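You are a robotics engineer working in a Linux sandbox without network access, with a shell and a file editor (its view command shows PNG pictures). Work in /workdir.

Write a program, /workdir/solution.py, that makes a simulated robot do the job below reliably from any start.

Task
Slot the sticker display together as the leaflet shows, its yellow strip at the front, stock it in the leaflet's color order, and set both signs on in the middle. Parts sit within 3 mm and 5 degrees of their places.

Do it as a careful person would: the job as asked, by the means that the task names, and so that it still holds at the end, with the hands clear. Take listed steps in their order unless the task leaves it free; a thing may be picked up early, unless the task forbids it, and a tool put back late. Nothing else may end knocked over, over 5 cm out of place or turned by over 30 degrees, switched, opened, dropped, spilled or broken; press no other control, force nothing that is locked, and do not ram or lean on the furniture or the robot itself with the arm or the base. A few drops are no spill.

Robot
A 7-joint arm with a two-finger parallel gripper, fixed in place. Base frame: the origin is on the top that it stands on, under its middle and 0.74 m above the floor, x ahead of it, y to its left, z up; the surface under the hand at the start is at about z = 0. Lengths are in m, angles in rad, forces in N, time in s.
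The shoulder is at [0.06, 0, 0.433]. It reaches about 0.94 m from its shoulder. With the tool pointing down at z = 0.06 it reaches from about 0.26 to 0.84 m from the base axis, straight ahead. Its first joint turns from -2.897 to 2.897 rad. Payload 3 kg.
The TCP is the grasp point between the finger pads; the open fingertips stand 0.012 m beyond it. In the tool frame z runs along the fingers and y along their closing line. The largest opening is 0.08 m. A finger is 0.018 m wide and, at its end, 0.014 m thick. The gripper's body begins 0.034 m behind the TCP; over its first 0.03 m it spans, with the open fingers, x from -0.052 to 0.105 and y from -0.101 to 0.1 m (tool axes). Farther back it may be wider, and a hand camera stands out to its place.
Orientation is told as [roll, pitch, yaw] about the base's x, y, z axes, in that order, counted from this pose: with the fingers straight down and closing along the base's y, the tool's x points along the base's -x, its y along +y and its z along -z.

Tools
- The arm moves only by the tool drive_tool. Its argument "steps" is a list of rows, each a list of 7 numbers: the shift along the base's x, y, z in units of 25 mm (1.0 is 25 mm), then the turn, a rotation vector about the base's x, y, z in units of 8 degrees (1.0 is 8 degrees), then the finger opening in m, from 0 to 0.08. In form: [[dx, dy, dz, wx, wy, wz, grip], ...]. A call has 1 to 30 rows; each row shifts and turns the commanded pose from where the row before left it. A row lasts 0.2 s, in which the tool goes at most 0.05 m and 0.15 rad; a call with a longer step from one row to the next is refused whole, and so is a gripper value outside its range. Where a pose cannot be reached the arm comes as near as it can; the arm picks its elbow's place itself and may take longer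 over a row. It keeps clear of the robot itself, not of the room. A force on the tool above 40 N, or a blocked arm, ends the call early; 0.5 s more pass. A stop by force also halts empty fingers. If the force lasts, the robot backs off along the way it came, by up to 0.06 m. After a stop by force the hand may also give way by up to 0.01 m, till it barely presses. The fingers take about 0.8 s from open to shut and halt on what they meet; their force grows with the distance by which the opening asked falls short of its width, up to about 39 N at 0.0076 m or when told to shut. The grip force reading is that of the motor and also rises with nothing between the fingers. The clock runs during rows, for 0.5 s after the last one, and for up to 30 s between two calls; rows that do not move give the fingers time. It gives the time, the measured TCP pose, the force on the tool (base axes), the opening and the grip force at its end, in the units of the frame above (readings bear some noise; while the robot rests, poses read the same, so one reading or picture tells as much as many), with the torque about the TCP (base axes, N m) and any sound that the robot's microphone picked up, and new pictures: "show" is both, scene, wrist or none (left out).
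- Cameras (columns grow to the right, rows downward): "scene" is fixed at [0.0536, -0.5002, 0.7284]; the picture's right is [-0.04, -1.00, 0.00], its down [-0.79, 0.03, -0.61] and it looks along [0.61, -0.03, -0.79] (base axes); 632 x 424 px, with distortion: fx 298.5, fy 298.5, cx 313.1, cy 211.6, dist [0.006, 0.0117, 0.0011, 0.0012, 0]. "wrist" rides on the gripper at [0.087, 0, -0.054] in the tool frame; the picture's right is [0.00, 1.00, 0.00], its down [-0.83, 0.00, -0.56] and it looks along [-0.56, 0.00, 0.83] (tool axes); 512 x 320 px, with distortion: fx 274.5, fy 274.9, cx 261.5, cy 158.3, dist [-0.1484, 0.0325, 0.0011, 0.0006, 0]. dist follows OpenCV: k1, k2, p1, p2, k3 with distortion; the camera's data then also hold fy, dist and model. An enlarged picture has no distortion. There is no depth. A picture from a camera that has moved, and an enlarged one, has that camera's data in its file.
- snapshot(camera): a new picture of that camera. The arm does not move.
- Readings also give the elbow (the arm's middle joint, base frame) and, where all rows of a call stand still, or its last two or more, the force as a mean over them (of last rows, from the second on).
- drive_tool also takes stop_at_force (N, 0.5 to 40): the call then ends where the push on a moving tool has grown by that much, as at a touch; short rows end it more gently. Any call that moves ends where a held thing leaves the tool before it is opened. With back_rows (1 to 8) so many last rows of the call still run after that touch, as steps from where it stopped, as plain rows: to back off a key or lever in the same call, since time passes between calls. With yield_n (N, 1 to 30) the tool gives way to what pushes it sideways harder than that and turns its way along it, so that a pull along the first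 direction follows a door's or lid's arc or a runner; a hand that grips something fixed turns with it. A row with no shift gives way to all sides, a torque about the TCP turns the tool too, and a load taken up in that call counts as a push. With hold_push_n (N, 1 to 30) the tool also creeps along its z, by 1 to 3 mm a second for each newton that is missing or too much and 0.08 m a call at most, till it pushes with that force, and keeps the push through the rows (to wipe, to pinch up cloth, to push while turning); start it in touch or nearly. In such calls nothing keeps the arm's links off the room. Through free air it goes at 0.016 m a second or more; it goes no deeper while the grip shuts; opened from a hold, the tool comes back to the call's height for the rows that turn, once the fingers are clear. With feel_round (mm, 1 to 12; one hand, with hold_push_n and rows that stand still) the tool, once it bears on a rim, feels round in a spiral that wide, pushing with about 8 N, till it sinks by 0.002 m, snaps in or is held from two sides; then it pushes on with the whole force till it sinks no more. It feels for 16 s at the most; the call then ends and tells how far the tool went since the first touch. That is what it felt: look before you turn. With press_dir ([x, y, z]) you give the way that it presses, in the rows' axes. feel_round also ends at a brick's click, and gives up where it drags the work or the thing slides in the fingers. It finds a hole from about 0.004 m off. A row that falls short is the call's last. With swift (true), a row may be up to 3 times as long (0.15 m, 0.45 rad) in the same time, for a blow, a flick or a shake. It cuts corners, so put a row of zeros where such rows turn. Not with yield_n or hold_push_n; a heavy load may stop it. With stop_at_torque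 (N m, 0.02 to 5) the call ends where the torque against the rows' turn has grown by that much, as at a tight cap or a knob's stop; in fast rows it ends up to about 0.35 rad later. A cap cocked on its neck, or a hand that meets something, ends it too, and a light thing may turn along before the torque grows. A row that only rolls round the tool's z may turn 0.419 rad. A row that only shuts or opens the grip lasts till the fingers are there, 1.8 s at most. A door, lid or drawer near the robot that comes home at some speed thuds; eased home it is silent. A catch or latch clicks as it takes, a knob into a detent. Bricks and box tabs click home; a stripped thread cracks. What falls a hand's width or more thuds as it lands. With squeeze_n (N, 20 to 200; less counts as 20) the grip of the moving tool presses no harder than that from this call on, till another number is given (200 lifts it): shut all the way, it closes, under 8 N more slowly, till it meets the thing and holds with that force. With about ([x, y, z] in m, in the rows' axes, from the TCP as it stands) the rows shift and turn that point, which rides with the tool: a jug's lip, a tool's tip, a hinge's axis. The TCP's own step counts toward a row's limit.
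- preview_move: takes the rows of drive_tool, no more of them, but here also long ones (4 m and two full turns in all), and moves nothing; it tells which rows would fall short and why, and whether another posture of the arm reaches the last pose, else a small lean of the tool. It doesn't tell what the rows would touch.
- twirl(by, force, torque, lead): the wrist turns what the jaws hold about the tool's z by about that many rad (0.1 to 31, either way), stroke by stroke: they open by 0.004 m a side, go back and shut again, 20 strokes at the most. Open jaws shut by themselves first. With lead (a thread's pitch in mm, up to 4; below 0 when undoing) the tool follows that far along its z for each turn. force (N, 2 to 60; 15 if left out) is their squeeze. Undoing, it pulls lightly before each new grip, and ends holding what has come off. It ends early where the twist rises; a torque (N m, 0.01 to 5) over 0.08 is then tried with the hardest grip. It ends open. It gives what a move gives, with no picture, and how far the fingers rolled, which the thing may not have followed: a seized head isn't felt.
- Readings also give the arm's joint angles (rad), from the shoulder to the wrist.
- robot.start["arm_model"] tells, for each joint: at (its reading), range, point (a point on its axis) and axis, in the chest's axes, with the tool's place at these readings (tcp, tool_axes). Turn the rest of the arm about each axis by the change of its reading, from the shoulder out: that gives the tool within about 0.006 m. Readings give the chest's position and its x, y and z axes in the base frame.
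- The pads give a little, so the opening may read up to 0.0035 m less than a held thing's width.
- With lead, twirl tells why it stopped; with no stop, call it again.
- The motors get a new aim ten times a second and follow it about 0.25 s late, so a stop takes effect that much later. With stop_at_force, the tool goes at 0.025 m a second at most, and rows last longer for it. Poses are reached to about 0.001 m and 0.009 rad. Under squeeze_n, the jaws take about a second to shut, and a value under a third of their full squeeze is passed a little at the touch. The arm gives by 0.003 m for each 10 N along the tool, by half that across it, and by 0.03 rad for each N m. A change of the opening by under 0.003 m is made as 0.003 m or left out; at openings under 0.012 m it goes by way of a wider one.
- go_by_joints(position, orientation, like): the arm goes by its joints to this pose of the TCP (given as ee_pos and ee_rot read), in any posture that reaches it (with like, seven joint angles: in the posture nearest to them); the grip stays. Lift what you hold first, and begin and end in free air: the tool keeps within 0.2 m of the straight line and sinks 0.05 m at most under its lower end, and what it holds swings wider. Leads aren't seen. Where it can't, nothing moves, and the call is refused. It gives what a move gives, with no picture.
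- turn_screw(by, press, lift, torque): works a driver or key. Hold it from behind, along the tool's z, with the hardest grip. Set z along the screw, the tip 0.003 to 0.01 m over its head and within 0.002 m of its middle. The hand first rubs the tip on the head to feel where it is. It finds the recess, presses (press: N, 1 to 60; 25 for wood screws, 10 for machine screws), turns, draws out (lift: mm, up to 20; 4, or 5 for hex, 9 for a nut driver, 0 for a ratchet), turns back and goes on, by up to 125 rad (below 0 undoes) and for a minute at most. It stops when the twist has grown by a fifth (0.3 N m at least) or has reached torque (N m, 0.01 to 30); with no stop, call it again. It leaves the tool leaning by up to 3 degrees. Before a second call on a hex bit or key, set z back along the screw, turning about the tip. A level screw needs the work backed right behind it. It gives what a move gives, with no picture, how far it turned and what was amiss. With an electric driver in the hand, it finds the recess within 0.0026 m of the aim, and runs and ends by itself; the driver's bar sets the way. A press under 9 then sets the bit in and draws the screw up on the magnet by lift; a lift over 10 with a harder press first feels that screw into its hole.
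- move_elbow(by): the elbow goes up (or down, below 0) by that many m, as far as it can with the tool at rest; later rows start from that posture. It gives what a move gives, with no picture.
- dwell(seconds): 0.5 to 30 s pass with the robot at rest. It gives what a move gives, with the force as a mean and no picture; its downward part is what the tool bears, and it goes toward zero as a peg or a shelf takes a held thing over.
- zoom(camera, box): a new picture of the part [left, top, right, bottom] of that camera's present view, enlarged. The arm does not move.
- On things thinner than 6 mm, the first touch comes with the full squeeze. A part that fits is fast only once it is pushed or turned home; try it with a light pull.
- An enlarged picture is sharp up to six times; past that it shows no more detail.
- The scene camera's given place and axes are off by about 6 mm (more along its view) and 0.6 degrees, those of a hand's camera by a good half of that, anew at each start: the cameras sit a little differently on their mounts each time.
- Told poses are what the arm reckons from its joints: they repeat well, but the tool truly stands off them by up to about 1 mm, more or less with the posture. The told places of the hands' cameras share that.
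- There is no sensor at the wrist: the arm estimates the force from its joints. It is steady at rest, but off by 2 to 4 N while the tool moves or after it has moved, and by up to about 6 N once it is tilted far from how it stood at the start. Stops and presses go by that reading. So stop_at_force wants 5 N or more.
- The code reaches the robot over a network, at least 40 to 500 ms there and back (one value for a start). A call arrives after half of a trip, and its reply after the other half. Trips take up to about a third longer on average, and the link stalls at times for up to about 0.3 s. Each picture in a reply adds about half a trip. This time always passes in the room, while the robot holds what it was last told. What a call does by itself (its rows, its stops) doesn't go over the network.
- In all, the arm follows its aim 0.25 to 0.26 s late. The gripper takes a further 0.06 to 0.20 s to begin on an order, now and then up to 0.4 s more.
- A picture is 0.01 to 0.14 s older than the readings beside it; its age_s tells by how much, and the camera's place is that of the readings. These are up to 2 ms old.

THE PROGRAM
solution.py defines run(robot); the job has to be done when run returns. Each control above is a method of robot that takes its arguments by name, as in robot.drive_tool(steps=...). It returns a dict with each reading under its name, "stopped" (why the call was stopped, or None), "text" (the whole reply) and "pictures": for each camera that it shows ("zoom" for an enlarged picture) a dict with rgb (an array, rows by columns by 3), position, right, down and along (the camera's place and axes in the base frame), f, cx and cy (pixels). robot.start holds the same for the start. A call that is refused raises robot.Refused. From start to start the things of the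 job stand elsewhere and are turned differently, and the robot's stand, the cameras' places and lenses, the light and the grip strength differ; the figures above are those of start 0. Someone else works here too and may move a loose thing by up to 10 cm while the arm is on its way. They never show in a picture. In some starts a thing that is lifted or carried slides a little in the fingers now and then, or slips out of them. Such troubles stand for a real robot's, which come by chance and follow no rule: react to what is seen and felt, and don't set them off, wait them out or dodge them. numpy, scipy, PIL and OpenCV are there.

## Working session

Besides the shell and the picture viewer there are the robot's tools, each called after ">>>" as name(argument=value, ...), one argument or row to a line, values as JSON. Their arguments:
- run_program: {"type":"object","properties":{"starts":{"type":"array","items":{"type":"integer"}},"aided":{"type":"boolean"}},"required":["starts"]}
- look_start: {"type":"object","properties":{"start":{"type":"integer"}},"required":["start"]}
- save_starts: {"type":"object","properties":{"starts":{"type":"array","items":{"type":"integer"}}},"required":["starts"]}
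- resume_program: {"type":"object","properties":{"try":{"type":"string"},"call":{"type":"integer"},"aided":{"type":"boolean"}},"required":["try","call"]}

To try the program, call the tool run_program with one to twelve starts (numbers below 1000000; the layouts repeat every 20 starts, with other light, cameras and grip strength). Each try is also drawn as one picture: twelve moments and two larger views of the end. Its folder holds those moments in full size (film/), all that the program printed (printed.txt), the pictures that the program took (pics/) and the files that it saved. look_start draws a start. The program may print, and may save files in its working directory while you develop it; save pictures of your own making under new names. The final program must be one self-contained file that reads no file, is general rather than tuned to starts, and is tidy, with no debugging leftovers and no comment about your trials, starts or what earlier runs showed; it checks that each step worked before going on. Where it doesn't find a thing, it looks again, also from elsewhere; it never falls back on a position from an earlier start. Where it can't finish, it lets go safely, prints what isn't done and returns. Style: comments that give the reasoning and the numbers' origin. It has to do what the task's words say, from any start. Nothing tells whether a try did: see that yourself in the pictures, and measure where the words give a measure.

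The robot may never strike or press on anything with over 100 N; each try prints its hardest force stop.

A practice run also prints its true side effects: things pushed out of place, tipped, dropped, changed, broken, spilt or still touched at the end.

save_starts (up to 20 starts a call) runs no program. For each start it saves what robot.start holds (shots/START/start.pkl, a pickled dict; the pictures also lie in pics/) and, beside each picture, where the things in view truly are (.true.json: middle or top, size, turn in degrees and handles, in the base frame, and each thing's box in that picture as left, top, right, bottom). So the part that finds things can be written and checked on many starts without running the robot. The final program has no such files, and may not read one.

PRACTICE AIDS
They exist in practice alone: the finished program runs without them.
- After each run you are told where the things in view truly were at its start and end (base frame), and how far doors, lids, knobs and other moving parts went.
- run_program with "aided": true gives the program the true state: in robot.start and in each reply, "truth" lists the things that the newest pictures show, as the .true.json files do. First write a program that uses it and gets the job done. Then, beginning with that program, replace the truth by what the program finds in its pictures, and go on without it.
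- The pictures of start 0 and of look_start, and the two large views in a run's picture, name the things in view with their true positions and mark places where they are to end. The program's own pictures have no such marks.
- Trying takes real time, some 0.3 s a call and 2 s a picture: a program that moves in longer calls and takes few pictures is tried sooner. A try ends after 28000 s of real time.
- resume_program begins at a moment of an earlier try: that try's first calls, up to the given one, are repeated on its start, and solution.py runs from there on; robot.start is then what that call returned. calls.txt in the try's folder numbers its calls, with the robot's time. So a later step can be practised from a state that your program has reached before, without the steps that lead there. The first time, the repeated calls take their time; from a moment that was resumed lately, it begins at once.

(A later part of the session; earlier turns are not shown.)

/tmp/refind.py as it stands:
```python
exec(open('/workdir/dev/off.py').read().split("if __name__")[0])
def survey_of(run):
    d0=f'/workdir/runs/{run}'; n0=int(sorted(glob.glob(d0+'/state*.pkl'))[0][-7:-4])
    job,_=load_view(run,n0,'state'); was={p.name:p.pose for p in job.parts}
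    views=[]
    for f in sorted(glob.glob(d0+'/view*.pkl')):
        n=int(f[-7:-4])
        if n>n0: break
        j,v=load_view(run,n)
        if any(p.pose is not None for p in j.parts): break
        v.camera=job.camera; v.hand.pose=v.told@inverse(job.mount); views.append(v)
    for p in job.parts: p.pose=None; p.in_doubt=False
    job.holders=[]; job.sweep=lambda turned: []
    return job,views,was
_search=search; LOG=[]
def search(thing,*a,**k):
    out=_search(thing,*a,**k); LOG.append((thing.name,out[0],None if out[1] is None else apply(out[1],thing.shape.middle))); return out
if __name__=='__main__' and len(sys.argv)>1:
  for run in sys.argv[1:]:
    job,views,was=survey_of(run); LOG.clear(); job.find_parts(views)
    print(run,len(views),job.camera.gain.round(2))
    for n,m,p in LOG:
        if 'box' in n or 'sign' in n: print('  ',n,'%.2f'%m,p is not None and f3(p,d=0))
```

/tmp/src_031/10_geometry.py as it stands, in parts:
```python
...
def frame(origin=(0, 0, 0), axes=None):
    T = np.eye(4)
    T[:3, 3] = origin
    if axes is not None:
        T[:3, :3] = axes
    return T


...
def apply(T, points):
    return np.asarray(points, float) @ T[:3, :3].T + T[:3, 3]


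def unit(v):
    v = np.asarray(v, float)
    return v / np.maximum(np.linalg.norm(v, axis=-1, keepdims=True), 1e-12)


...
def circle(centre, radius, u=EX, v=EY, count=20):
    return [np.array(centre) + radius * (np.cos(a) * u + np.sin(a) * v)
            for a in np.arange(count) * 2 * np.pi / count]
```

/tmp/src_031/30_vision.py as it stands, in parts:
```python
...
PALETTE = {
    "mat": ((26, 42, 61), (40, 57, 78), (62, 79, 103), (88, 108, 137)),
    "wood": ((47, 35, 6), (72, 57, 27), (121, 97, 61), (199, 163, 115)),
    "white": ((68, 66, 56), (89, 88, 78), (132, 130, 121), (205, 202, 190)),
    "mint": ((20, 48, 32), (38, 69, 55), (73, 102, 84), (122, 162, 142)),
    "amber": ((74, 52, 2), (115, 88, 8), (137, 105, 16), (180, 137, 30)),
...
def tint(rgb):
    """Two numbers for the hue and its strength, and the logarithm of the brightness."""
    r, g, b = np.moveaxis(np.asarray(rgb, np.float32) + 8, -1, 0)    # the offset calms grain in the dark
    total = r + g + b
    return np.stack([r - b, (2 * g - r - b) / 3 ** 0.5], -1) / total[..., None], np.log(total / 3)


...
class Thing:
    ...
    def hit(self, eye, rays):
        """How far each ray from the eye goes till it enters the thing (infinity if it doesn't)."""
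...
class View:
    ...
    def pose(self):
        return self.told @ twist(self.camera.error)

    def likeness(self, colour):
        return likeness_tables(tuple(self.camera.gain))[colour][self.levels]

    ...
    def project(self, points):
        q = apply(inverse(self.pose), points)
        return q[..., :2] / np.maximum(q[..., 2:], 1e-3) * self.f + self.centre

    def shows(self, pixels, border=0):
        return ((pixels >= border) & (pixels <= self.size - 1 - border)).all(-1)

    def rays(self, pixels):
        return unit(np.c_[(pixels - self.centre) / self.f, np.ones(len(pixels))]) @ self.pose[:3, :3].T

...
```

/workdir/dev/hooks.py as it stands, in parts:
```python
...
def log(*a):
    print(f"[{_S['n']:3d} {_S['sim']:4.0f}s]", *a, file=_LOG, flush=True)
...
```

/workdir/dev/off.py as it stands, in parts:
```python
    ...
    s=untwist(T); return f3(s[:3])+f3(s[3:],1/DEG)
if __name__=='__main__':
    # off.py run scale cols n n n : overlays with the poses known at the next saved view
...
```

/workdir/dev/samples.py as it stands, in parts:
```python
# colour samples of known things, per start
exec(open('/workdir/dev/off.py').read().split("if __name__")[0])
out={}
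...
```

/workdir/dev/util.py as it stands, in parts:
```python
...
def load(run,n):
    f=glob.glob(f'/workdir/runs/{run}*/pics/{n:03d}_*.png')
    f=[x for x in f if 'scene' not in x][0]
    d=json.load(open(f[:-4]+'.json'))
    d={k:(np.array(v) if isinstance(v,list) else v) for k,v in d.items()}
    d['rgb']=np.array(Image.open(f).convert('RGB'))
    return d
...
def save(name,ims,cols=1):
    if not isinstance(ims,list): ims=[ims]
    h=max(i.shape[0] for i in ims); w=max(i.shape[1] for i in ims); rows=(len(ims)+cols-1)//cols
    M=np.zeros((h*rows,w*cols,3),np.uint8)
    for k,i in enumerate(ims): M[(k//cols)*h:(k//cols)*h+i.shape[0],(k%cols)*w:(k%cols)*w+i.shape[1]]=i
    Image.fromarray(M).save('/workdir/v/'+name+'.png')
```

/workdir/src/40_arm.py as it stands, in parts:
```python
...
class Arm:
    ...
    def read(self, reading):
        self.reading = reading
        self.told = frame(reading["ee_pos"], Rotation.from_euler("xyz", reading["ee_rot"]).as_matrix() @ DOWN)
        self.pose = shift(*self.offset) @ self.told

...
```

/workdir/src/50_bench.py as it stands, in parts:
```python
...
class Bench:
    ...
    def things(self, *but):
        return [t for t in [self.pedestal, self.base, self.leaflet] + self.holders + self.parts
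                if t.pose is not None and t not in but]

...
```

```bash
cd /workdir && cat > /tmp/col.py <<'E'
import sys; part=int(sys.argv[1]); sys.argv=sys.argv[:1]
exec(open('/tmp/refind.py').read())
runs={}
for run in sorted(glob.glob('/workdir/runs/0*_start*')):
    st=sorted(glob.glob(run+'/state*.pkl'))
    if not st or int(os.path.basename(run)[:3])<15 or 'RESUMED' in open(run+'/log.txt').read(400): continue
    runs[int(run.split('start')[-1])]=os.path.basename(run)
rows=[]
for s,run in list(sorted(runs.items()))[part::2]:
    try: job,views,was=survey_of(run)
    except Exception as e: print(run,e); continue
    if s==116: was['orange box']=was['brown box']; was['brown box']=frame((0.9225,0.0347,0.009))@pickle.load(open(sorted(glob.glob('/workdir/runs/026_start96/state*.pkl'))[0],'rb'))['things']['brown box'].copy()*0+pickle.load(open(sorted(glob.glob('/workdir/runs/026_start96/state*.pkl'))[0],'rb'))['things']['brown box']
    for p in job.parts: p.pose=was[p.name]
    for k,v in enumerate(views):
        for p in job.things():
            if p.name in('pedestal','holder','leaflet'): continue
            sp=p.shape.specks[p.shape.paints==p.shape.colour]; sp=sp[::1+len(sp)//700]
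            pts=apply(p.pose,sp[:,0]); nor=sp[:,1]@p.pose[:3,:3].T; px=v.project(pts); rays=unit(pts-v.pose[:3,3])
            ok=v.shows(px,3)&((nor*rays).sum(1)<-0.3)
            if ok.sum()<15: continue
            for o in job.things()+[v.hand]: 
                i=np.nonzero(ok)[0]; ok[i]=o.hit(v.pose[:3,3],rays[i])>np.linalg.norm(pts[i]-v.pose[:3,3],axis=1)
            key=np.round(sp[:,1])@[1,3,9]
            for f in np.unique(key[ok]):
                m=ok&(key==f)
                if m.sum()<25: continue
                x,y=np.round(px[m]).astype(int).T; c=v.rgb[y,x]
                rows.append((s,k,p.name,p.shape.colour,np.median(c,0),job.camera.gain,nor[m][0],rays[m].mean(0),m.sum(),v.likeness(p.shape.colour)[y,x].mean()))
pickle.dump(rows,open(f'/tmp/col{part}.pkl','wb')); print(len(rows),len(runs))
E
(python3 /tmp/col.py 0 & python3 /tmp/col.py 1; wait) 2>&1 | tail
```

```text
Still running in the background as job /tmp/bash_jobs.1000/f6c3a6a5aa7c (pid 5497).
```

```bash
cd /workdir && cat /tmp/bash_jobs.1000/f6c3a6a5aa7c/stdout | tail -5; cat > /tmp/col2.py <<'E'
exec(open('/workdir/dev/off.py').read().split("if __name__")[0])
R=pickle.load(open('/tmp/col0.pkl','rb'))+pickle.load(open('/tmp/col1.pkl','rb'))
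import collections
cols=['red','orange','brown','yellow','amber','green','teal','blue','purple','pink','mint','wood','white']
print(len(R))
for c in cols:
    r=[x for x in R if x[3]==c]; l=np.array([x[9] for x in r])
    by=collections.defaultdict(list)
    for x in r: by[x[0]].append(x[9])
    w=sorted((np.mean(v),k) for k,v in by.items())[:4]
    print(c,len(r),'bad %.3f'%(l<0.5).mean(),'worst starts',[(k,round(m,2)) for m,k in w])
# scatter: light vs hue strength, and light vs hue angle
ims=[]
for c in ['red','orange','brown','yellow','amber','pink','purple','blue']:
    im=np.full((300,260,3),255,np.uint8)
    r=[x for x in R if x[3]==c]; rgb=np.array([x[4]/x[5] for x in r]); h,l=tint(rgb); ph,pl=tint(np.array(PALETTE[c])); way=unit(ph[2])
    def xy(h,l,k): return (int((l-2.8)*95),int(150-h@way*200)) if k==0 else (int((l-2.8)*95),int(235-(h[1]*way[0]-h[0]*way[1])*500))
    for k in (0,1):
        for a,b,x in zip(h,l,r): cv2.circle(im,xy(a,b,k),1,(255,0,0) if x[9]<0.5 else (0,150,0) if x[4].max()>250 else (0,0,255),-1)
        cv2.polylines(im,[np.array([xy(a,b,k) for a,b in zip(ph,pl)])],False,(0,0,0),2)
    cv2.putText(im,c,(190,14),0,0.5,(0,0,0),1); ims.append(im)
save('a',ims,4)
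E
python3 /tmp/col2.py
```

```text
6706 61
6984 61
13690
red 1591 bad 0.040 worst starts [(51, np.float32(0.64)), (43, np.float32(0.66)), (116, np.float32(0.7)), (107, np.float32(0.7))]
orange 807 bad 0.177 worst starts [(55, np.float32(0.16)), (116, np.float32(0.39)), (51, np.float32(0.52)), (112, np.float32(0.55))]
brown 867 bad 0.047 worst starts [(80, np.float32(0.64)), (55, np.float32(0.66)), (51, np.float32(0.66)), (43, np.float32(0.7))]
yellow 921 bad 0.050 worst starts [(116, np.float32(0.52)), (55, np.float32(0.59)), (95, np.float32(0.65)), (67, np.float32(0.72))]
amber 325 bad 0.018 worst starts [(55, np.float32(0.42)), (51, np.float32(0.57)), (57, np.float32(0.71)), (47, np.float32(0.74))]
green 895 bad 0.040 worst starts [(69, np.float32(0.62)), (109, np.float32(0.65)), (51, np.float32(0.68)), (67, np.float32(0.7))]
teal 663 bad 0.047 worst starts [(53, np.float32(0.57)), (93, np.float32(0.57)), (116, np.float32(0.6)), (73, np.float32(0.61))]
blue 978 bad 0.020 worst starts [(103, np.float32(0.72)), (83, np.float32(0.73)), (54, np.float32(0.74)), (63, np.float32(0.76))]
purple 842 bad 0.001 worst starts [(53, np.float32(0.73)), (42, np.float32(0.75)), (93, np.float32(0.79)), (113, np.float32(0.79))]
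pink 749 bad 0.027 worst starts [(55, np.float32(0.45)), (51, np.float32(0.67)), (71, np.float32(0.7)), (42, np.float32(0.73))]
mint 1004 bad 0.012 worst starts [(43, np.float32(0.5)), (51, np.float32(0.75)), (55, np.float32(0.78)), (45, np.float32(0.79))]
wood 2066 bad 0.007 worst starts [(51, np.float32(0.66)), (43, np.float32(0.78)), (55, np.float32(0.8)), (42, np.float32(0.84))]
white 1982 bad 0.031 worst starts [(54, np.float32(0.34)), (55, np.float32(0.73)), (42, np.float32(0.74)), (51, np.float32(0.74))]
```

View /workdir/v/a.png

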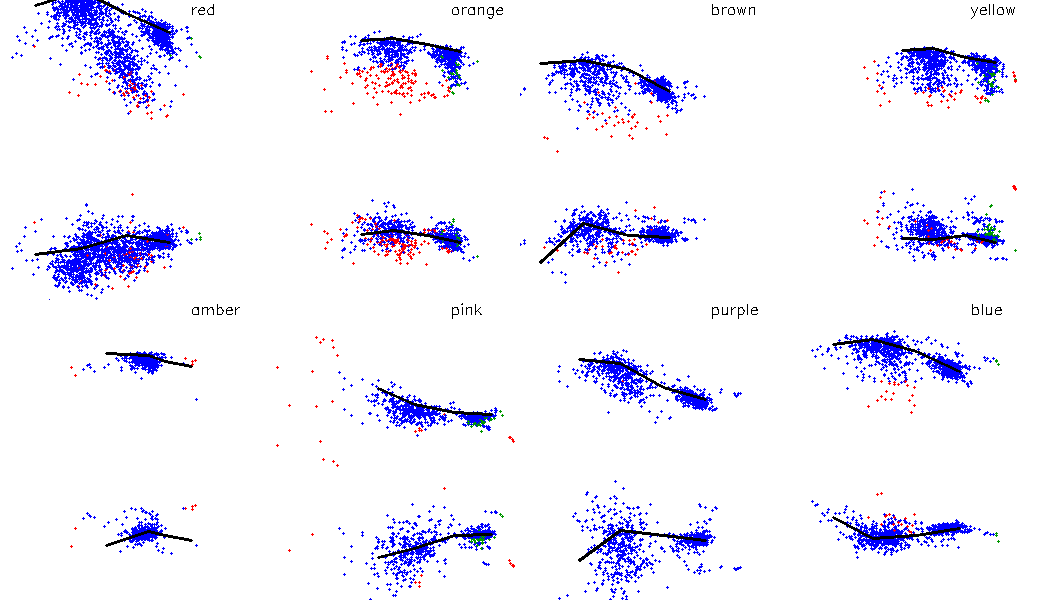

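```bash
cd /workdir && cat > /tmp/col3.py <<'E'
exec(open('/workdir/dev/off.py').read().split("if __name__")[0])
R=pickle.load(open('/tmp/col0.pkl','rb'))+pickle.load(open('/tmp/col1.pkl','rb'))
R=[x for x in R if x[0] not in (55,51,43,54)] if os.environ.get('NEW') else R
rgb=np.array([x[4] for x in R]); gain=np.array([x[5] for x in R]); own=np.array([x[3] for x in R]); st=np.array([x[0] for x in R]); top=np.array([x[6][2]>0.7 for x in R])
def misfit(rgb,colour,gain,both):
    hue, light = tint(rgb / gain)
    shades = np.concatenate([np.linspace(*pair, 4) for pair in itertools.pairwise(PALETTE[colour])]); out=[]
    for cap in (255/gain,999)[:1+both]:
        hues, lights = tint(np.minimum(shades, cap))
        expected = np.stack([np.interp(light, lights, h) for h in hues.T], -1)
        strength, way, miss = np.linalg.norm(expected, axis=-1), unit(expected), hue - expected
        grain = 0.9 / np.exp(light) / np.sqrt(gain.mean())
        along, across = (miss * way).sum(-1), miss[..., 0] * way[..., 1] - miss[..., 1] * way[..., 0]
        beyond = np.maximum(0, np.maximum(lights[0] - light, light - lights[-1]) - 0.12)
        out.append((along / (0.02 + 0.1 * strength + grain)) ** 2 + (across / (0.008 + 0.035 * strength + grain)) ** 2+ (beyond / 0.12) ** 2)
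    return np.min(out,0)
def table(both):
    M={c:np.zeros(len(R)) for c in PALETTE}
    for s in np.unique(st):
        m=st==s
        for c in PALETTE: M[c][m]=misfit(rgb[m],c,gain[m][0],both)
    best=np.minimum(np.min(list(M.values()),0),12)
    L={c:1/(1+np.exp(np.minimum(M[c]-best-3,30))) for c in M}
    for c in PALETTE:
        if c=='mat': continue
        m=own==c
        print('%7s own %.3f worst %.2f'%(c,L[c][m].mean(),min(L[c][m&(st==s)].mean() for s in np.unique(st[m]))),' as:',' '.join('%s %.2f/%.2f'%(o,L[o][m].mean(),max(L[o][m&(st==s)].mean() for s in np.unique(st[m]))) for o in PALETTE if o!=c and L[o][m].mean()>0.03))
    m=(own=='orange')&top; print('orange tops as brown',[(s,round(L['brown'][m&(st==s)].mean(),2)) for s in np.unique(st[m]) if L['brown'][m&(st==s)].mean()>0.3])
table(False)
PALETTE['orange']=((79,41,6),(115,63,13),(165,91,25),(232,127,44))
PALETTE['yellow']=((84,71,4),(120,101,10),(165,142,24),(229,193,42))
print(); table(True)
E
python3 /tmp/col3.py; for s in 43 51 54 55; do ls -d runs/*_start$s | tail -1; done
```

```text
   wood own 0.947 worst 0.73  as: brown 0.04/0.22
  white own 0.889 worst 0.25  as: wood 0.14/0.87 mint 0.06/0.65
   mint own 0.943 worst 0.55  as: 
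  amber own 0.931 worst 0.20  as: yellow 0.79/0.95
    red own 0.908 worst 0.78  as: pink 0.05/0.21
 orange own 0.840 worst 0.16  as: wood 0.04/0.86 amber 0.04/0.22 brown 0.26/0.93
 yellow own 0.923 worst 0.65  as: wood 0.04/0.28 amber 0.59/0.92
  green own 0.938 worst 0.84  as: 
   teal own 0.920 worst 0.64  as: mint 0.04/0.32
   blue own 0.943 worst 0.86  as: 
 purple own 0.952 worst 0.94  as: 
   pink own 0.929 worst 0.50  as: 
  brown own 0.938 worst 0.78  as: wood 0.15/0.88 orange 0.10/0.59
orange tops as brown [(np.int64(51), np.float64(0.41)), (np.int64(55), np.float64(0.91)), (np.int64(62), np.float64(0.4)), (np.int64(95), np.float64(0.79)), (np.int64(116), np.float64(0.95))]

   wood own 0.946 worst 0.73  as: brown 0.04/0.22
  white own 0.889 worst 0.25  as: wood 0.14/0.87 mint 0.06/0.65
   mint own 0.943 worst 0.55  as: 
  amber own 0.927 worst 0.21  as: yellow 0.82/0.95
    red own 0.908 worst 0.78  as: pink 0.05/0.21
 orange own 0.888 worst 0.44  as: wood 0.04/0.86 amber 0.03/0.21 brown 0.23/0.93
 yellow own 0.938 worst 0.62  as: wood 0.04/0.25 amber 0.54/0.87
  green own 0.938 worst 0.84  as: 
   teal own 0.920 worst 0.64  as: mint 0.04/0.32
   blue own 0.943 worst 0.86  as: 
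 purple own 0.952 worst 0.94  as: 
   pink own 0.929 worst 0.50  as: 
  brown own 0.938 worst 0.78  as: wood 0.15/0.88 orange 0.24/0.81
orange tops as brown [(np.int64(55), np.float64(0.91)), (np.int64(95), np.float64(0.44)), (np.int64(116), np.float64(0.6))]
runs/018_start43
runs/018_start51
runs/018_start54
runs/018_start55
```

```bash
cd /workdir; wc -l src/*.py; cat dev/cfg.json; cat src/20_kit.py
```

```text
   260 src/10_geometry.py
   110 src/20_kit.py
   398 src/30_vision.py
   227 src/40_arm.py
   295 src/45_parts.py
   466 src/50_bench.py
   124 src/55_plans.py
   491 src/60_job.py
  2371 total
{"real": 1500, "scene": 0}
# ----------------------------------------------------------------------------
# The kit. All sizes (mm) were measured in enlarged pictures of its parts.
# A part's frame sits under its middle, x along it, z up. The display's frame sits on the
# middle of the base's top, x to the right and y to the back as seen from the yellow strip.
# ----------------------------------------------------------------------------

# Brown is sought before orange: it may pass for orange, but not the other way round.
BOX_COLOURS = ("red", "brown", "orange", "yellow", "green", "teal", "blue", "purple", "pink")
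MAT_HEIGHT = 9
BASE_HEIGHT = 18
SIDE_X = 74.55                                # the two slots
SLOT_DEPTH = 8
PEG_Y = (-2.5, 22.0)                          # low step, high step
PEG_HEIGHT = 9
RAIL_Y = (-36.75, -12.25, 12.25, 36.75)       # the sides' notches; the last takes the back panel
RISE = 24                                     # from one tier to the next
BOX_PITCH = 47


def base_shape():
    shape = Shape("wood", 9.0).block((-100, -68, -BASE_HEIGHT), (100, 68, 0))
    for x in (-SIDE_X, SIDE_X):
        shape.mark(oblong((x, 0, 0), 7.3, 101.1), EZ, "", -1)
    shape.mark(oblong((0, -59.55, 0.4), 150.1, 10.9), EZ, "", -1)
    return shape.mark(oblong((0, -59.55, 0.4), 146.9, 7.8), EZ, "yellow", 1)


def step_shape(height, holes_only=False):
    ends = (-70.75, -11.85, 0), (70.75, 11.85, height)
    shape = Shape("wood").solid(corners_of(*ends)) if holes_only else Shape("wood").block(*ends)
    for x in (-45, 45):
        shape.mark(circle((x, 0, 0), 3.5), -EZ, "", -1).mark(circle((x, 0, height), 3.5), EZ, "", -1)
    return shape


def side_shape():
    upper = []
    for tier, x in enumerate(RAIL_Y):
        top, floor = 30 + RISE * tier, 19 + RISE * tier if tier < 3 else 79
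        upper += [(x - 8, top)] if tier else [(-50, top - 3), (-47, top)]
        upper += [(x - 4.4, top), (x - 2.9, top - 1.5), (x - 2.9, floor), (x + 2.9, floor), (x + 2.9, top - 1.5)]
    upper += [(x + 4.4, top), (46, top), (50, top - 4)]
    return Shape("mint").plate([(-50, 2), (-48, 0), (48, 0), (50, 2)], upper, 6)


def rail_shape(height):
    half = [(69.6, 0), (71.1, 1.5), (71.1, height / 2), (77.9, height / 2), (77.9, 1.5), (79.4, 0),
            (86.5, 0), (89.5, 3)]
    upper = [(-89.5, height - 3), (-86.5, height), (86.5, height), (89.5, height - 3)]
    return Shape("white").plate([(-x, z) for x, z in half[::-1]] + half, upper, 5)


def holder_shape(length):
    """The two bars between which a side or a rail stands on the mat."""
    shape = Shape("wood").solid(corners_of((-length / 2, 3.4, 0), (length / 2, 10, 10)))
    return shape.solid(corners_of((-length / 2, -10, 0), (length / 2, -3.4, 10)))


def box_shape(colour):
    shape = Shape(colour).block((-23, -8.5, 0), (23, 8.5, 64))
    for normal in (EY, -EY):
        # The white ring lies nearer the top, so it tells which end is up.
        shape.mark(circle(8.5 * normal + 41 * EZ, 17.5, EX, EZ), normal, "white", 1)
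        shape.mark(circle(8.5 * normal + 41 * EZ, 11.5, EX, EZ), normal, "")
        shape.mark(oblong(8.5 * normal + 12 * EZ, 38, 8, EX, EZ), normal, "")
    return shape


def sign_shape(colour, leg, width, height, picture):
    """A board 3 mm thick on a forked foot."""
    shape = Shape(colour, width / 36).block((-width / 2, -1.5, leg + 3), (width / 2, 1.5, height))
    shape.prism([(-4.1, 0), (-2.9, 0), (-2.9, leg), (2.9, leg), (2.9, 0), (4.1, 0), (4.1, leg + 3), (-4.1, leg + 3)],
                -15, 15, 0)
    for y0, y1, z0 in ((-4.1, -2.9, 0), (2.9, 4.1, 0), (-2.9, 2.9, leg)):
        shape.solid(corners_of((-15, y0, z0), (15, y1, leg + 3)))
    for normal in (EY, -EY):
        shape.mark(oblong(1.5 * normal + picture[0] * EZ, *picture[1:], EX, EZ), normal, "")
    return shape


PLAN_MIDDLE = np.array([151, 0, 44.7])    # the leaflet's view from above: where it is, and its scale
PLAN_SCALE = 0.45


def leaflet_shape():
    """An A3 sheet, with twelve drawings in three rows; it is read from its -y side."""
    shape = Shape("white", 36.0).block((-210, 0, 0), (210, 3, 297))
    for x, z in itertools.product((-151, -50, 50, 151), (45, 131, 217)):
        shape.mark(oblong((x, 0, z), 70, 54, EX, EZ), -EY, "")
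    shape.mark(oblong(PLAN_MIDDLE, 200 * PLAN_SCALE, 136 * PLAN_SCALE, EX, EZ), -EY, "wood", -1)
    return shape.mark(oblong(PLAN_MIDDLE, 179 * PLAN_SCALE, 84 * PLAN_SCALE, EX, EZ), -EY, "")


def mat_shape():
    return Shape("mat", 100.0).block((-380, -180, -1), (380, 180, 0))


def table_shape():
    """The wood round the mat, in the mat's frame."""
    shape = Shape("wood", 1e5)
    for side in (-1, 1):
        shape.solid(corners_of((side * 378, -2000, -2), (side * 2000, 2000, -1)))
        shape.solid(corners_of((-2000, side * 178, -2), (2000, side * 2000, -1)))
    return shape


def pedestal_shape():
    """The robot's own slab and column, in the base frame."""
    shape = Shape("black", 25.0).solid(corners_of((-215, -135, 0), (150, 225, 103)))
    return shape.solid(corners_of((-110, -90, 103), (130, 90, 300)))
```

```bash
cd /workdir; cat src/30_vision.py
```

```text
# ----------------------------------------------------------------------------
# Seeing: colours give a thing's rough pose, its edges the exact one
# ----------------------------------------------------------------------------

# Each colour from deep shade to full light, as a camera of average gain shows it.
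PALETTE = {
    "mat": ((26, 42, 61), (40, 57, 78), (62, 79, 103), (88, 108, 137)),
    "wood": ((47, 35, 6), (72, 57, 27), (121, 97, 61), (199, 163, 115)),
    "white": ((68, 66, 56), (89, 88, 78), (132, 130, 121), (205, 202, 190)),
    "mint": ((20, 48, 32), (38, 69, 55), (73, 102, 84), (122, 162, 142)),
    "amber": ((74, 52, 2), (115, 88, 8), (137, 105, 16), (180, 137, 30)),
    "red": ((46, 1, 1), (84, 5, 3), (127, 21, 14), (190, 43, 38)),
    "orange": ((79, 39, 1), (115, 59, 3), (165, 87, 13), (232, 123, 30)),
    "yellow": ((84, 70, 1), (120, 100, 3), (165, 142, 16), (229, 192, 33)),
    "green": ((2, 42, 5), (6, 67, 17), (27, 99, 33), (57, 140, 66)),
    "teal": ((1, 44, 42), (2, 66, 66), (11, 100, 96), (28, 144, 138)),
    "blue": ((1, 16, 46), (2, 31, 74), (14, 54, 116), (43, 89, 170)),
    "purple": ((22, 2, 44), (43, 7, 68), (70, 30, 100), (110, 63, 151)),
    "pink": ((76, 23, 48), (106, 48, 74), (158, 88, 112), (233, 136, 169)),
    "brown": ((27, 9, 1), (46, 23, 3), (76, 40, 14), (108, 67, 39)),
}
LOOK_ALIKES = {"orange": "brown", "yellow": "amber", "amber": "yellow"}     # what may pass for each, in shade


def tint(rgb):
    """Two numbers for the hue and its strength, and the logarithm of the brightness."""
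    r, g, b = np.moveaxis(np.asarray(rgb, np.float32) + 8, -1, 0)    # the offset calms grain in the dark
    total = r + g + b
    return np.stack([r - b, (2 * g - r - b) / 3 ** 0.5], -1) / total[..., None], np.log(total / 3)


def colour_misfit(rgb, colour, gain):
    """Squared distance from a colour of the palette, in units of its spread over light and shade."""
    hue, light = tint(rgb / gain)
    shades = np.concatenate([np.linspace(*pair, 4) for pair in itertools.pairwise(PALETTE[colour])])
    hues, lights = tint(np.minimum(shades, 255 / gain))     # a bright camera cuts off the strongest channel
    expected = np.stack([np.interp(light, lights, h) for h in hues.T], -1)
    strength, way, miss = np.linalg.norm(expected, axis=-1), unit(expected), hue - expected
    grain = 0.9 / np.exp(light) / np.sqrt(gain.mean())
    along, across = (miss * way).sum(-1), miss[..., 0] * way[..., 1] - miss[..., 1] * way[..., 0]
    beyond = np.maximum(0, np.maximum(lights[0] - light, light - lights[-1]) - 0.12)
    return ((along / (0.02 + 0.1 * strength + grain)) ** 2 + (across / (0.008 + 0.035 * strength + grain)) ** 2
            + (beyond / 0.12) ** 2)


@functools.cache
def likeness_tables(gain):
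    """How well each colour fits, beside the best one (0 to 1), for 64 levels of red, green and blue.
    The levels go by the square root, so they are finer in the dark."""
    rgb = (np.indices((64, 64, 64), np.float32).reshape(3, -1).T + 0.5) ** 2 / 16
    misfits = {colour: colour_misfit(rgb, colour, np.float32(gain)) for colour in PALETTE}
    best = np.minimum(np.min(list(misfits.values()), axis=0), 12)
    return {colour: (1 / (1 + np.exp(np.minimum(misfit - best - 3, 30)))).astype(np.float32)
            for colour, misfit in misfits.items()}


class Thing:
    def __init__(self, name, shape, pose=None):
        self.name, self.shape, self.pose = name, shape, pose

    @property
    def middle(self):
        return apply(self.pose, self.shape.middle)

    @property
    def bottom(self):
        return apply(self.pose, self.shape.vertices)[:, 2].min()

    @property
    def top(self):
        return apply(self.pose, self.shape.corners)[:, 2].max()

    def hit(self, eye, rays):
        """How far each ray from the eye goes till it enters the thing (infinity if it doesn't)."""
        eye, rays = apply(inverse(self.pose), eye), rays @ self.pose[:3, :3]

        def entry(planes, rays):
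            # Shrunk a little, so that a solid does not hide its own edges.
            height, fall = planes[:, :3] @ eye + planes[:, 3] + 0.15 * MM, -planes[:, :3] @ rays.T + 1e-12
            cut = height[:, None] / fall
            first, last = np.where(fall > 0, cut, 0).max(0), np.where(fall < 0, cut, np.inf).min(0)
            return np.where(first < last, first, np.inf)

        low, high = self.shape.corners[[0, -1]]
        depth = entry(np.c_[np.r_[np.eye(3), -np.eye(3)], np.r_[-high, low]], rays)
        near = np.isfinite(depth)
        if near.any():
            depth[near] = np.min([entry(planes, rays[near]) for planes in self.shape.solids], axis=0)
        return depth


class Camera:
    """What is learnt about a camera: how it sits off its told pose, and the gain of its red, green and blue."""

    def __init__(self):
        self.error = np.zeros(6)
        self.gain = np.ones(3)


class View:
    """An enlarged (so undistorted) picture."""

    def __init__(self, picture, camera, hand=None):
        self.camera, self.hand = camera, hand
        self.rgb = picture["rgb"].astype(np.float32)
        self.told = frame(picture["position"], Rotation.from_matrix(
            np.transpose([picture[key] for key in ("right", "down", "along")])).as_matrix())
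        self.f, self.centre = picture["f"], np.array([picture["cx"], picture["cy"]])
        self.size = np.array(self.rgb.shape[1::-1])
        r, g, b = np.moveaxis((4 * np.sqrt(cv2.GaussianBlur(self.rgb, (0, 0), 0.6))).astype(np.int32), -1, 0)
        self.levels = (r * 64 + g) * 64 + b
        self.shadows = {}

    @property
    def pose(self):
        return self.told @ twist(self.camera.error)

    def likeness(self, colour):
        return likeness_tables(tuple(self.camera.gain))[colour][self.levels]

    def bluest(self):
        """The pixels of the largest blue patch. That is the mat, whatever the camera's gain."""
        blue = -cv2.blur(tint(self.rgb)[0][..., 0], (5, 5))
        _, patches = cv2.connectedComponents((blue > max(0.01, 0.35 * np.quantile(blue, 0.98))).astype(np.uint8))
        return patches == 1 + np.bincount(patches.ravel(), minlength=2)[1:].argmax()

    def project(self, points):
        q = apply(inverse(self.pose), points)
        return q[..., :2] / np.maximum(q[..., 2:], 1e-3) * self.f + self.centre

    def shows(self, pixels, border=0):
        return ((pixels >= border) & (pixels <= self.size - 1 - border)).all(-1)

    def rays(self, pixels):
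        return unit(np.c_[(pixels - self.centre) / self.f, np.ones(len(pixels))]) @ self.pose[:3, :3].T

    def on_level(self, pixels, z):
        """Where these pixels' rays come down to a height."""
        eye, rays = self.pose[:3, 3], self.rays(pixels)
        return eye + rays * ((z - eye[2]) / np.minimum(rays[:, 2], -1e-3))[:, None]

    def shadow(self, thing):
        """The distance to a thing at every other pixel, kept for as long as it stays put."""
        relative = inverse(self.pose) @ thing.pose
        if thing not in self.shadows or not np.array_equal(self.shadows[thing][0], relative):
            depth = np.full(self.size[::-1] // 2, np.inf, np.float32)
            outline = self.project(apply(thing.pose, thing.shape.corners)) / 2
            if apply(relative, thing.shape.corners)[:, 2].min() < 0:    # it reaches behind the camera
                outline = np.array([(0, 0), self.size])
            x0, y0, x1, y1 = np.clip([outline.min(0), outline.max(0) + 1], 0, self.size // 2).astype(int).ravel()
            y, x = np.mgrid[y0:y1, x0:x1].reshape(2, -1)
            depth[y, x] = thing.hit(self.pose[:3, 3], self.rays(2 * np.c_[x, y] + 0.5))
            self.shadows[thing] = relative, depth
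        return self.shadows[thing][1]


class Evidence:
    """What one view says for and against a shape at any pose, given the things known already."""

    def __init__(self, view, shape, others):
        self.view, self.shape = view, shape
        depth = np.full(view.size[::-1] // 2, 9.0, np.float32)
        taken, alike = np.zeros(depth.shape, np.uint8), [shape.colour, LOOK_ALIKES.get(shape.colour, shape.colour)]
        for other in others + ([view.hand] if view.hand else []):
            depth = np.minimum(depth, view.shadow(other))
            if other.shape.colour in alike:
                taken |= np.isfinite(view.shadow(other))
            elif set(alike) & set(other.shape.colours):     # only its print, such as the base's yellow strip
                pixels = view.project(apply(other.pose, other.shape.specks[np.isin(other.shape.paints, alike), 0]))
                cv2.fillConvexPoly(taken, cv2.convexHull(np.round(pixels / 2).astype(np.int32)), 1)
        size, spread = tuple(view.size), np.ones((3, 3), np.uint8)
        self.depth = cv2.resize(cv2.erode(depth, spread), size, interpolation=cv2.INTER_NEAREST)
        taken = cv2.resize(cv2.dilate(taken, spread), size, interpolation=cv2.INTER_NEAREST) > 0
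        self.votes = np.array([2 * view.likeness(colour) - 1 for colour in shape.colours])
        # Colour that a known thing accounts for speaks neither for this one nor against it.
        self.votes[0][taken] = np.minimum(self.votes[0][taken], 0)

    def weigh(self, poses, count=160):
        """For each pose, in m^2: the votes' sum, the area that is seen, the area that faces the camera,
        and the area that is seen but says nothing."""
        view, probes = self.view, self.shape.probes
        relative = (inverse(view.pose) @ poses).astype(np.float32)
        eyes = -np.einsum("nij,ni->nj", relative[:, :3, :3], relative[:, :3, 3])
        # A few probes stand in for all, drawn by how much of the picture they take up.
        share = np.cumsum(probes.cover(eyes[::1 + len(eyes) // 8]).mean(0) + 0.02 * probes.area)
        pick = np.searchsorted(share, (np.arange(count) + 0.5) / count * share[-1])
        area = probes.cover(eyes, pick) * (share[-1] / count / np.diff(share, prepend=0)[pick])
        x, y, z = (relative[:, :3, :3] @ probes.place[pick].T + relative[:, :3, 3:]).transpose(1, 0, 2)
        z = np.maximum(z, 1e-3)
        u, v = x / z * view.f + view.centre[0] + 0.5, y / z * view.f + view.centre[1] + 0.5
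        shown = (u >= 0) & (u < view.size[0]) & (v >= 0) & (v < view.size[1])
        pixel = (v * shown).astype(np.int32) * view.size[0] + (u * shown).astype(np.int32)
        seen = area * (shown & (self.depth.take(pixel) > np.sqrt(x * x + y * y + z * z) - 3 * MM))
        votes = self.votes.take(pixel + probes.paint[pick] * self.depth.size) * probes.sign[pick]
        return np.array([(seen * votes).sum(1), seen.sum(1), area.sum(1), (seen * (votes == 0)).sum(1)])


def climb(evidence, poses, pivot, spread, rounds=12, tries=40):
    """Improves each pose by random steps, dropping the worst as it goes; returns the rest, best first.
    The spread is given along and about the pivot's axes."""
    rng = np.random.default_rng(0)
    for k in range(rounds):
        # Each step is of its own size and leaves some axes alone, or the weak axes would never settle.
        size = 0.88 ** k * 10 ** rng.uniform(-0.7, 0.2, (len(poses), tries, 1))
        steps = rng.normal(size=(len(poses), tries, 6)) * spread * size * (rng.random((len(poses), tries, 6)) < 0.45)
        steps[:, 0] = 0
        trials = (poses @ pivot)[:, None] @ twist(steps) @ inverse(pivot)
        votes = sum(e.weigh(trials.reshape(-1, 4, 4))[0] for e in evidence).reshape(len(poses), tries)
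        order = np.argsort(-votes.max(1))[:max(1, len(poses) * 4 // 5)]
        poses = trials[order, votes.argmax(1)[order]]
    return poses


def edge_offsets(view, thing, others, reach):
    """Looks across the thing's visible edges for the picture's own. Returns the edge points (base frame),
    the pixels by which each would move per metre, and the offsets found (nan where there is no edge)."""
    C = view.pose
    points, ways = apply(thing.pose, thing.shape.edges[:, 0]), thing.shape.edges[:, 1:] @ thing.pose[:3, :3].T
    rays = unit(points - C[:3, 3])
    facing = -np.einsum("nkj,nj->nk", ways[:, 1:3], rays)
    keep = np.nonzero(view.shows(view.project(points), 4) & (facing.max(1) > 0.08)
                      & (abs((ways[:, 0] * rays).sum(1)) < 0.97))[0]
    for other in {thing, view.hand, *others} - {None}:
        keep = keep[other.hit(C[:3, 3], rays[keep]) > np.linalg.norm(points[keep] - C[:3, 3], axis=1)]
    if not len(keep):
        return np.zeros((0, 3)), np.zeros((0, 3)), np.zeros(0)
    points, ways, facing = points[keep], ways[keep], facing[keep]

    q, pixels = apply(inverse(C), points), view.project(points)
    motion = (C[:3, :2].T - q[:, :2, None] / q[:, 2:, None] * C[:3, 2]) * (view.f / q[:, 2:, None])
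    along = unit(np.einsum("nij,nj->ni", motion, ways[:, 0]))
    across = along[:, ::-1] * [-1, 1]
    across *= np.where(np.einsum("ni,nij,nj->n", across, motion, ways[:, 1] + ways[:, 2]) < 0, -1, 1)[:, None]
    slope = np.einsum("ni,nij->nj", across, motion)     # on the outline it points outward

    def profile(image, offsets, aside=0):
        spots = (pixels + aside * along)[:, None] + offsets[:, None] * across[:, None]
        return cv2.remap(image, spots.astype(np.float32), None, cv2.INTER_LINEAR, borderMode=cv2.BORDER_REPLICATE)

    offsets = np.arange(-reach - 1.5, reach + 1.6, 0.5)
    rgb = sum(profile(view.rgb, offsets, aside) for aside in (-2, -1, 0, 1, 2)) / (5 * view.camera.gain)
    change = rgb[:, 4:] + rgb[:, 3:-1] - rgb[:, 1:-3] - rgb[:, :-4]
    strength, offsets = np.linalg.norm(change, axis=2), offsets[3:-3]
    strength[(slope * ways[:, 3]).sum(1)[:, None] * change.sum(2) < 0] = 0
    before, peak, after = strength[:, :-2], strength[:, 1:-1], strength[:, 2:]
    merit = (peak > before) * (peak >= after) * (peak > 14) * np.sqrt(peak) * np.exp(-(offsets / reach) ** 2)
    # On the outline, the thing's colour lies inside and seldom outside; a fold has it on both sides.
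    own = view.likeness(thing.shape.colour)
    inside, outside = profile(own, offsets - 2), profile(own, offsets + 2)
    merit *= 0.2 + np.where((facing.min(1) < 0.08)[:, None], inside * (1 - 0.7 * outside), np.maximum(inside, outside))
    best = np.arange(len(points)), merit.argmax(1)
    found = offsets[best[1]] + 0.25 * (after - before)[best] / np.maximum(2 * peak - before - after, 1e-6)[best]
    return points, slope, np.where(merit[best] > 0, found, np.nan)


def fit(group, views, others, pivot, spread, reaches=(4, 3, 2, 2), loose_camera=None, fingers=False):
    """Moves a group of things as one, till their edges lie on those in the views.

    The spread says how far it may be off, along and about the axes of the pivot (a frame in the base
    frame). With loose_camera (a spread, too) the camera's error is fitted along. Returns the share
    of the edge points that lie on an edge, and that share among the edges across the axis where it is least:
    a long thing that is off lengthwise still has most of its edges right.
    """
    camera = views[0].camera
    poses, error = [thing.pose for thing in group], camera.error
    scale = np.r_[spread, np.zeros(6) if loose_camera is None else loose_camera] + 1e-9
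    state = np.zeros(12)
    for reach in reaches:
        here, rows, misses = pivot @ twist(state[:6] * scale[:6]), [], []
        for view in views:
            for thing in group + ([view.hand] if fingers else []):
                points, slope, offsets = edge_offsets(view, thing, [t for t in group + others if t is not thing], reach)
                rows.append(np.hstack([sign * part @ T[:3, :3] for sign, T in ((thing in group, here), (-1, view.pose))
                                       for part in (slope, np.cross(points - T[:3, 3], slope))]) * scale)
                misses.append(offsets)
        J, miss = np.concatenate(rows), np.concatenate(misses)
        across, found = unit(J[:, :3] / scale[:3]) ** 2, np.isfinite(miss)
        J, miss = J[found], miss[found]
        step = np.zeros(12)
        for _ in range(6):
            # Neighbouring points err together, so each counts as if it were off by 2 pixels.
            weight = 0.25 / (1 + ((miss - J @ step) / max(0.4, reach / 5)) ** 2)
            stiffness = J.T @ (J * weight[:, None]) + np.eye(12)
            step = np.linalg.solve(stiffness, J.T @ (weight * miss) - state)
        state += step
        found[found] = abs(miss - J @ step) < 0.8
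        move = pivot @ twist(state[:6] * scale[:6]) @ inverse(pivot)
        for thing, pose in zip(group, poses):
            thing.pose = move @ pose
        if loose_camera is not None:
            camera.error = error + state[6:] * scale[6:]
    return found.sum() / max(len(found), 20), (found @ across / np.maximum(across.sum(0), 1)).min()


def agreement(thing, views, others):
    """How well the colours bear out a thing's pose (-1 to 1), and how many times over it is seen.
    Where it stands before something of its own colour, that counts half."""
    sums = np.array([Evidence(view, thing.shape, others).weigh(thing.pose[None], 400)[:, 0] for view in views])
    return (sums[:, 0] + 0.5 * sums[:, 3]).sum() / max(sums[:, 1].sum(), 1e-9), (sums[:, 1] / sums[:, 2]).sum()


def merit_by_view(thing, pose, views, others):
    """A pose's merit in close views, each of which may shift it by the millimetre that the arm errs from posture to posture."""
    merits = []
    for view in views:
        trial = Thing(thing.name, thing.shape, pose)
        share, _ = fit([trial], [view], others, frame(trial.middle), [0.0005] * 3 + [0.002] * 3, (4, 2, 2))
        match, seen = agreement(trial, [view], others)
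        merits.append(np.array([share + match, 1]) * (seen + 1e-6))
    return np.divide(*sum(merits))


Trial = collections.namedtuple("Trial", "score merit pose")


def refine(thing, views, others, pivot, near, far, hints=()):
    """Brings a pose up to date, and returns its merit (agreement plus share of edges). The pivot is in the
    thing's frame. The pose should be right within the near spread. If the pictures leave a doubt, the hints (other
    poses) are tried, and colour leads the way over the far spread; but one view says little about depth, so
    such a find has to be clearly better."""
    def tried(pose, spread, handicap):
        thing.pose = pose
        share, weakest = fit([thing], views, others, pose @ pivot, spread, (6, 4, 3, 2) if handicap else (5, 3, 2, 2))
        merit = agreement(thing, views, others)[0] + share
        return Trial(merit + weakest - handicap if merit > 1.1 or not handicap else 0, merit, thing.pose)

    before = thing.pose
    trials = [tried(before, near, 0)]
    if trials[0].score < 2.3:
        evidence = [Evidence(view, thing.shape, others) for view in views]
        starts = [*hints, climb(evidence, before[None], pivot, np.array(far), 16)[0]]
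        trials += [tried(pose, np.maximum(near, 0.4 * np.array(far)), 0.45) for pose in starts]
    _, merit, thing.pose = max(trials, key=lambda trial: trial.score)
    return merit


def guesses(evidence, stance, floor, slack, count, tumbled):
    """Poses that lay some level edge of the shape along some bit of the outline of its colour."""
    rng, shape = np.random.default_rng(0), evidence[0].shape
    places, ways = apply(stance, shape.edges[:, 0]), shape.edges[:, 1] @ stance[:3, :3].T
    level = np.nonzero((abs(ways[:, 2]) < 0.01) & ~shape.edges[:, 4].any(1))[0]
    outlines = []
    for e in evidence:
        patch = cv2.morphologyEx((e.votes[0] > 0.1).astype(np.uint8), cv2.MORPH_OPEN, np.ones((2, 2), np.uint8))
        lines = [c[:, 0] for c in cv2.findContours(patch, cv2.RETR_LIST, cv2.CHAIN_APPROX_NONE)[0] if len(c) > 24]
        chords = np.concatenate([np.c_[c, np.roll(c, 14, 0)] for c in lines] + [np.zeros((0, 4))]).reshape(-1, 2, 2)
        chords = chords[e.view.shows(chords, 2).all(1) & np.isfinite(floor(e.view.on_level(chords[:, 0], 0.03)))]
        outlines += [(e.view, chords)] if len(chords) else []
    poses = [np.zeros((0, 4, 4))]
    for view, chords in outlines:
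        n = count // len(outlines)
        edge, chord = rng.choice(level, n), rng.choice(chords, n)
        underside = floor(view.on_level(chord[:, 0], 0.01 + places[edge, 2])) + rng.uniform(-slack, slack, n)
        a, b = (view.on_level(chord[:, k], np.nan_to_num(underside) + places[edge, 2]) for k in (0, 1))
        yaw = heading((b - a).T) - heading(ways[edge].T) + np.pi * rng.integers(2, size=n)
        turned = twist(np.outer(yaw, [0, 0, 0, 0, 0, 1]))
        if tumbled:     # two turns leave the edge on its line in the picture: about itself, and in the rays' plane
            for axis in (b - a, np.cross(b - a, a - view.pose[:3, 3])):
                turned = twist(np.c_[np.zeros((n, 3)), unit(axis) * rng.uniform(-45, 45, (n, 1)) * DEG]) @ turned
        turned[:, :3, 3] = (a + b) / 2 - np.einsum("nij,nj->ni", turned[:, :3, :3], places[edge])
        poses.append(turned[abs(turned[:, 2, 3] - floor(turned[:, :3, 3])) <= slack] @ stance)
    return np.concatenate(poses)


def search(thing, views, others, stances, floor, slack=0.003, lean=0.0, tumbled=False):
    """Looks for a thing that rests in one of these stances: exactly, leaning by about so much round its x,
    or tumbled any way from there. floor(points) gives the height of its underside there, give or take the slack,
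    and nan where it can't be. Returns (merit, pose) of the best find."""
    shape, finds = thing.shape, [(0.0, None)]
    evidence = [Evidence(view, shape, others) for view in views]
    for stance in stances if views else ():
        poses = guesses(evidence, stance, floor, slack, 9000 if tumbled else 3000, tumbled)
        votes = sum(e.weigh(poses, 64)[0] for e in evidence) if len(poses) else np.zeros(0)
        order = np.argsort(-votes)
        poses = poses[order[votes[order] > 0.5 * votes.max(initial=0)]]
        x, y, z = np.ptp(apply(stance, shape.corners), axis=0)
        pivot = inverse(stance) @ shift(z=z / 2 * tumbled)
        tilts = 0.015 / np.maximum([y, x], z) if tumbled else np.array([lean, 0])
        rough = np.r_[0.003 + 0.05 * x, 0.003 + 0.05 * y, 0.005 if tumbled else 0.001, tilts, 0.008 / max(x, y)]
        fine = np.r_[0.003, 0.003, min(slack, 0.008), np.minimum(tilts, 0.05) + 0.004, 0.05]
        # Colour alone may favour a look-alike, so the three best places each get to show their edges.
        for _ in range(3):
            if not len(poses) or max(merit for merit, _ in finds) > 1.5:
                break
            offsets = apply(stance @ inverse(poses[0]), poses[:, :3, :3] @ shape.middle + poses[:, :3, 3])
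            here = (abs(offsets[:, :2]) < 0.015 + 0.25 * np.array([x, y])).all(1)
            watching = [e for e in evidence if e.weigh(poses[:1], 32)[1].any()]
            if watching:
                pose = climb(watching, poses[here][:30 if tumbled else 10], pivot, rough, 20 if tumbled else 12)[0]
                trial = Thing(thing.name, shape, pose)
                share, _ = fit([trial], [e.view for e in watching], others, pose @ pivot, fine)
                sums = np.array([e.weigh(trial.pose[None], 400)[:, 0] for e in watching])
                if (sums[:, 1] / sums[:, 2]).sum() > 0.4 and abs(trial.bottom - floor(trial.middle)) < 2.3 * slack:
                    finds.append((sums[:, 0].sum() / sums[:, 1].sum() + share, trial.pose))
            poses = poses[~here]
    return max(finds, key=lambda find: find[0])
```

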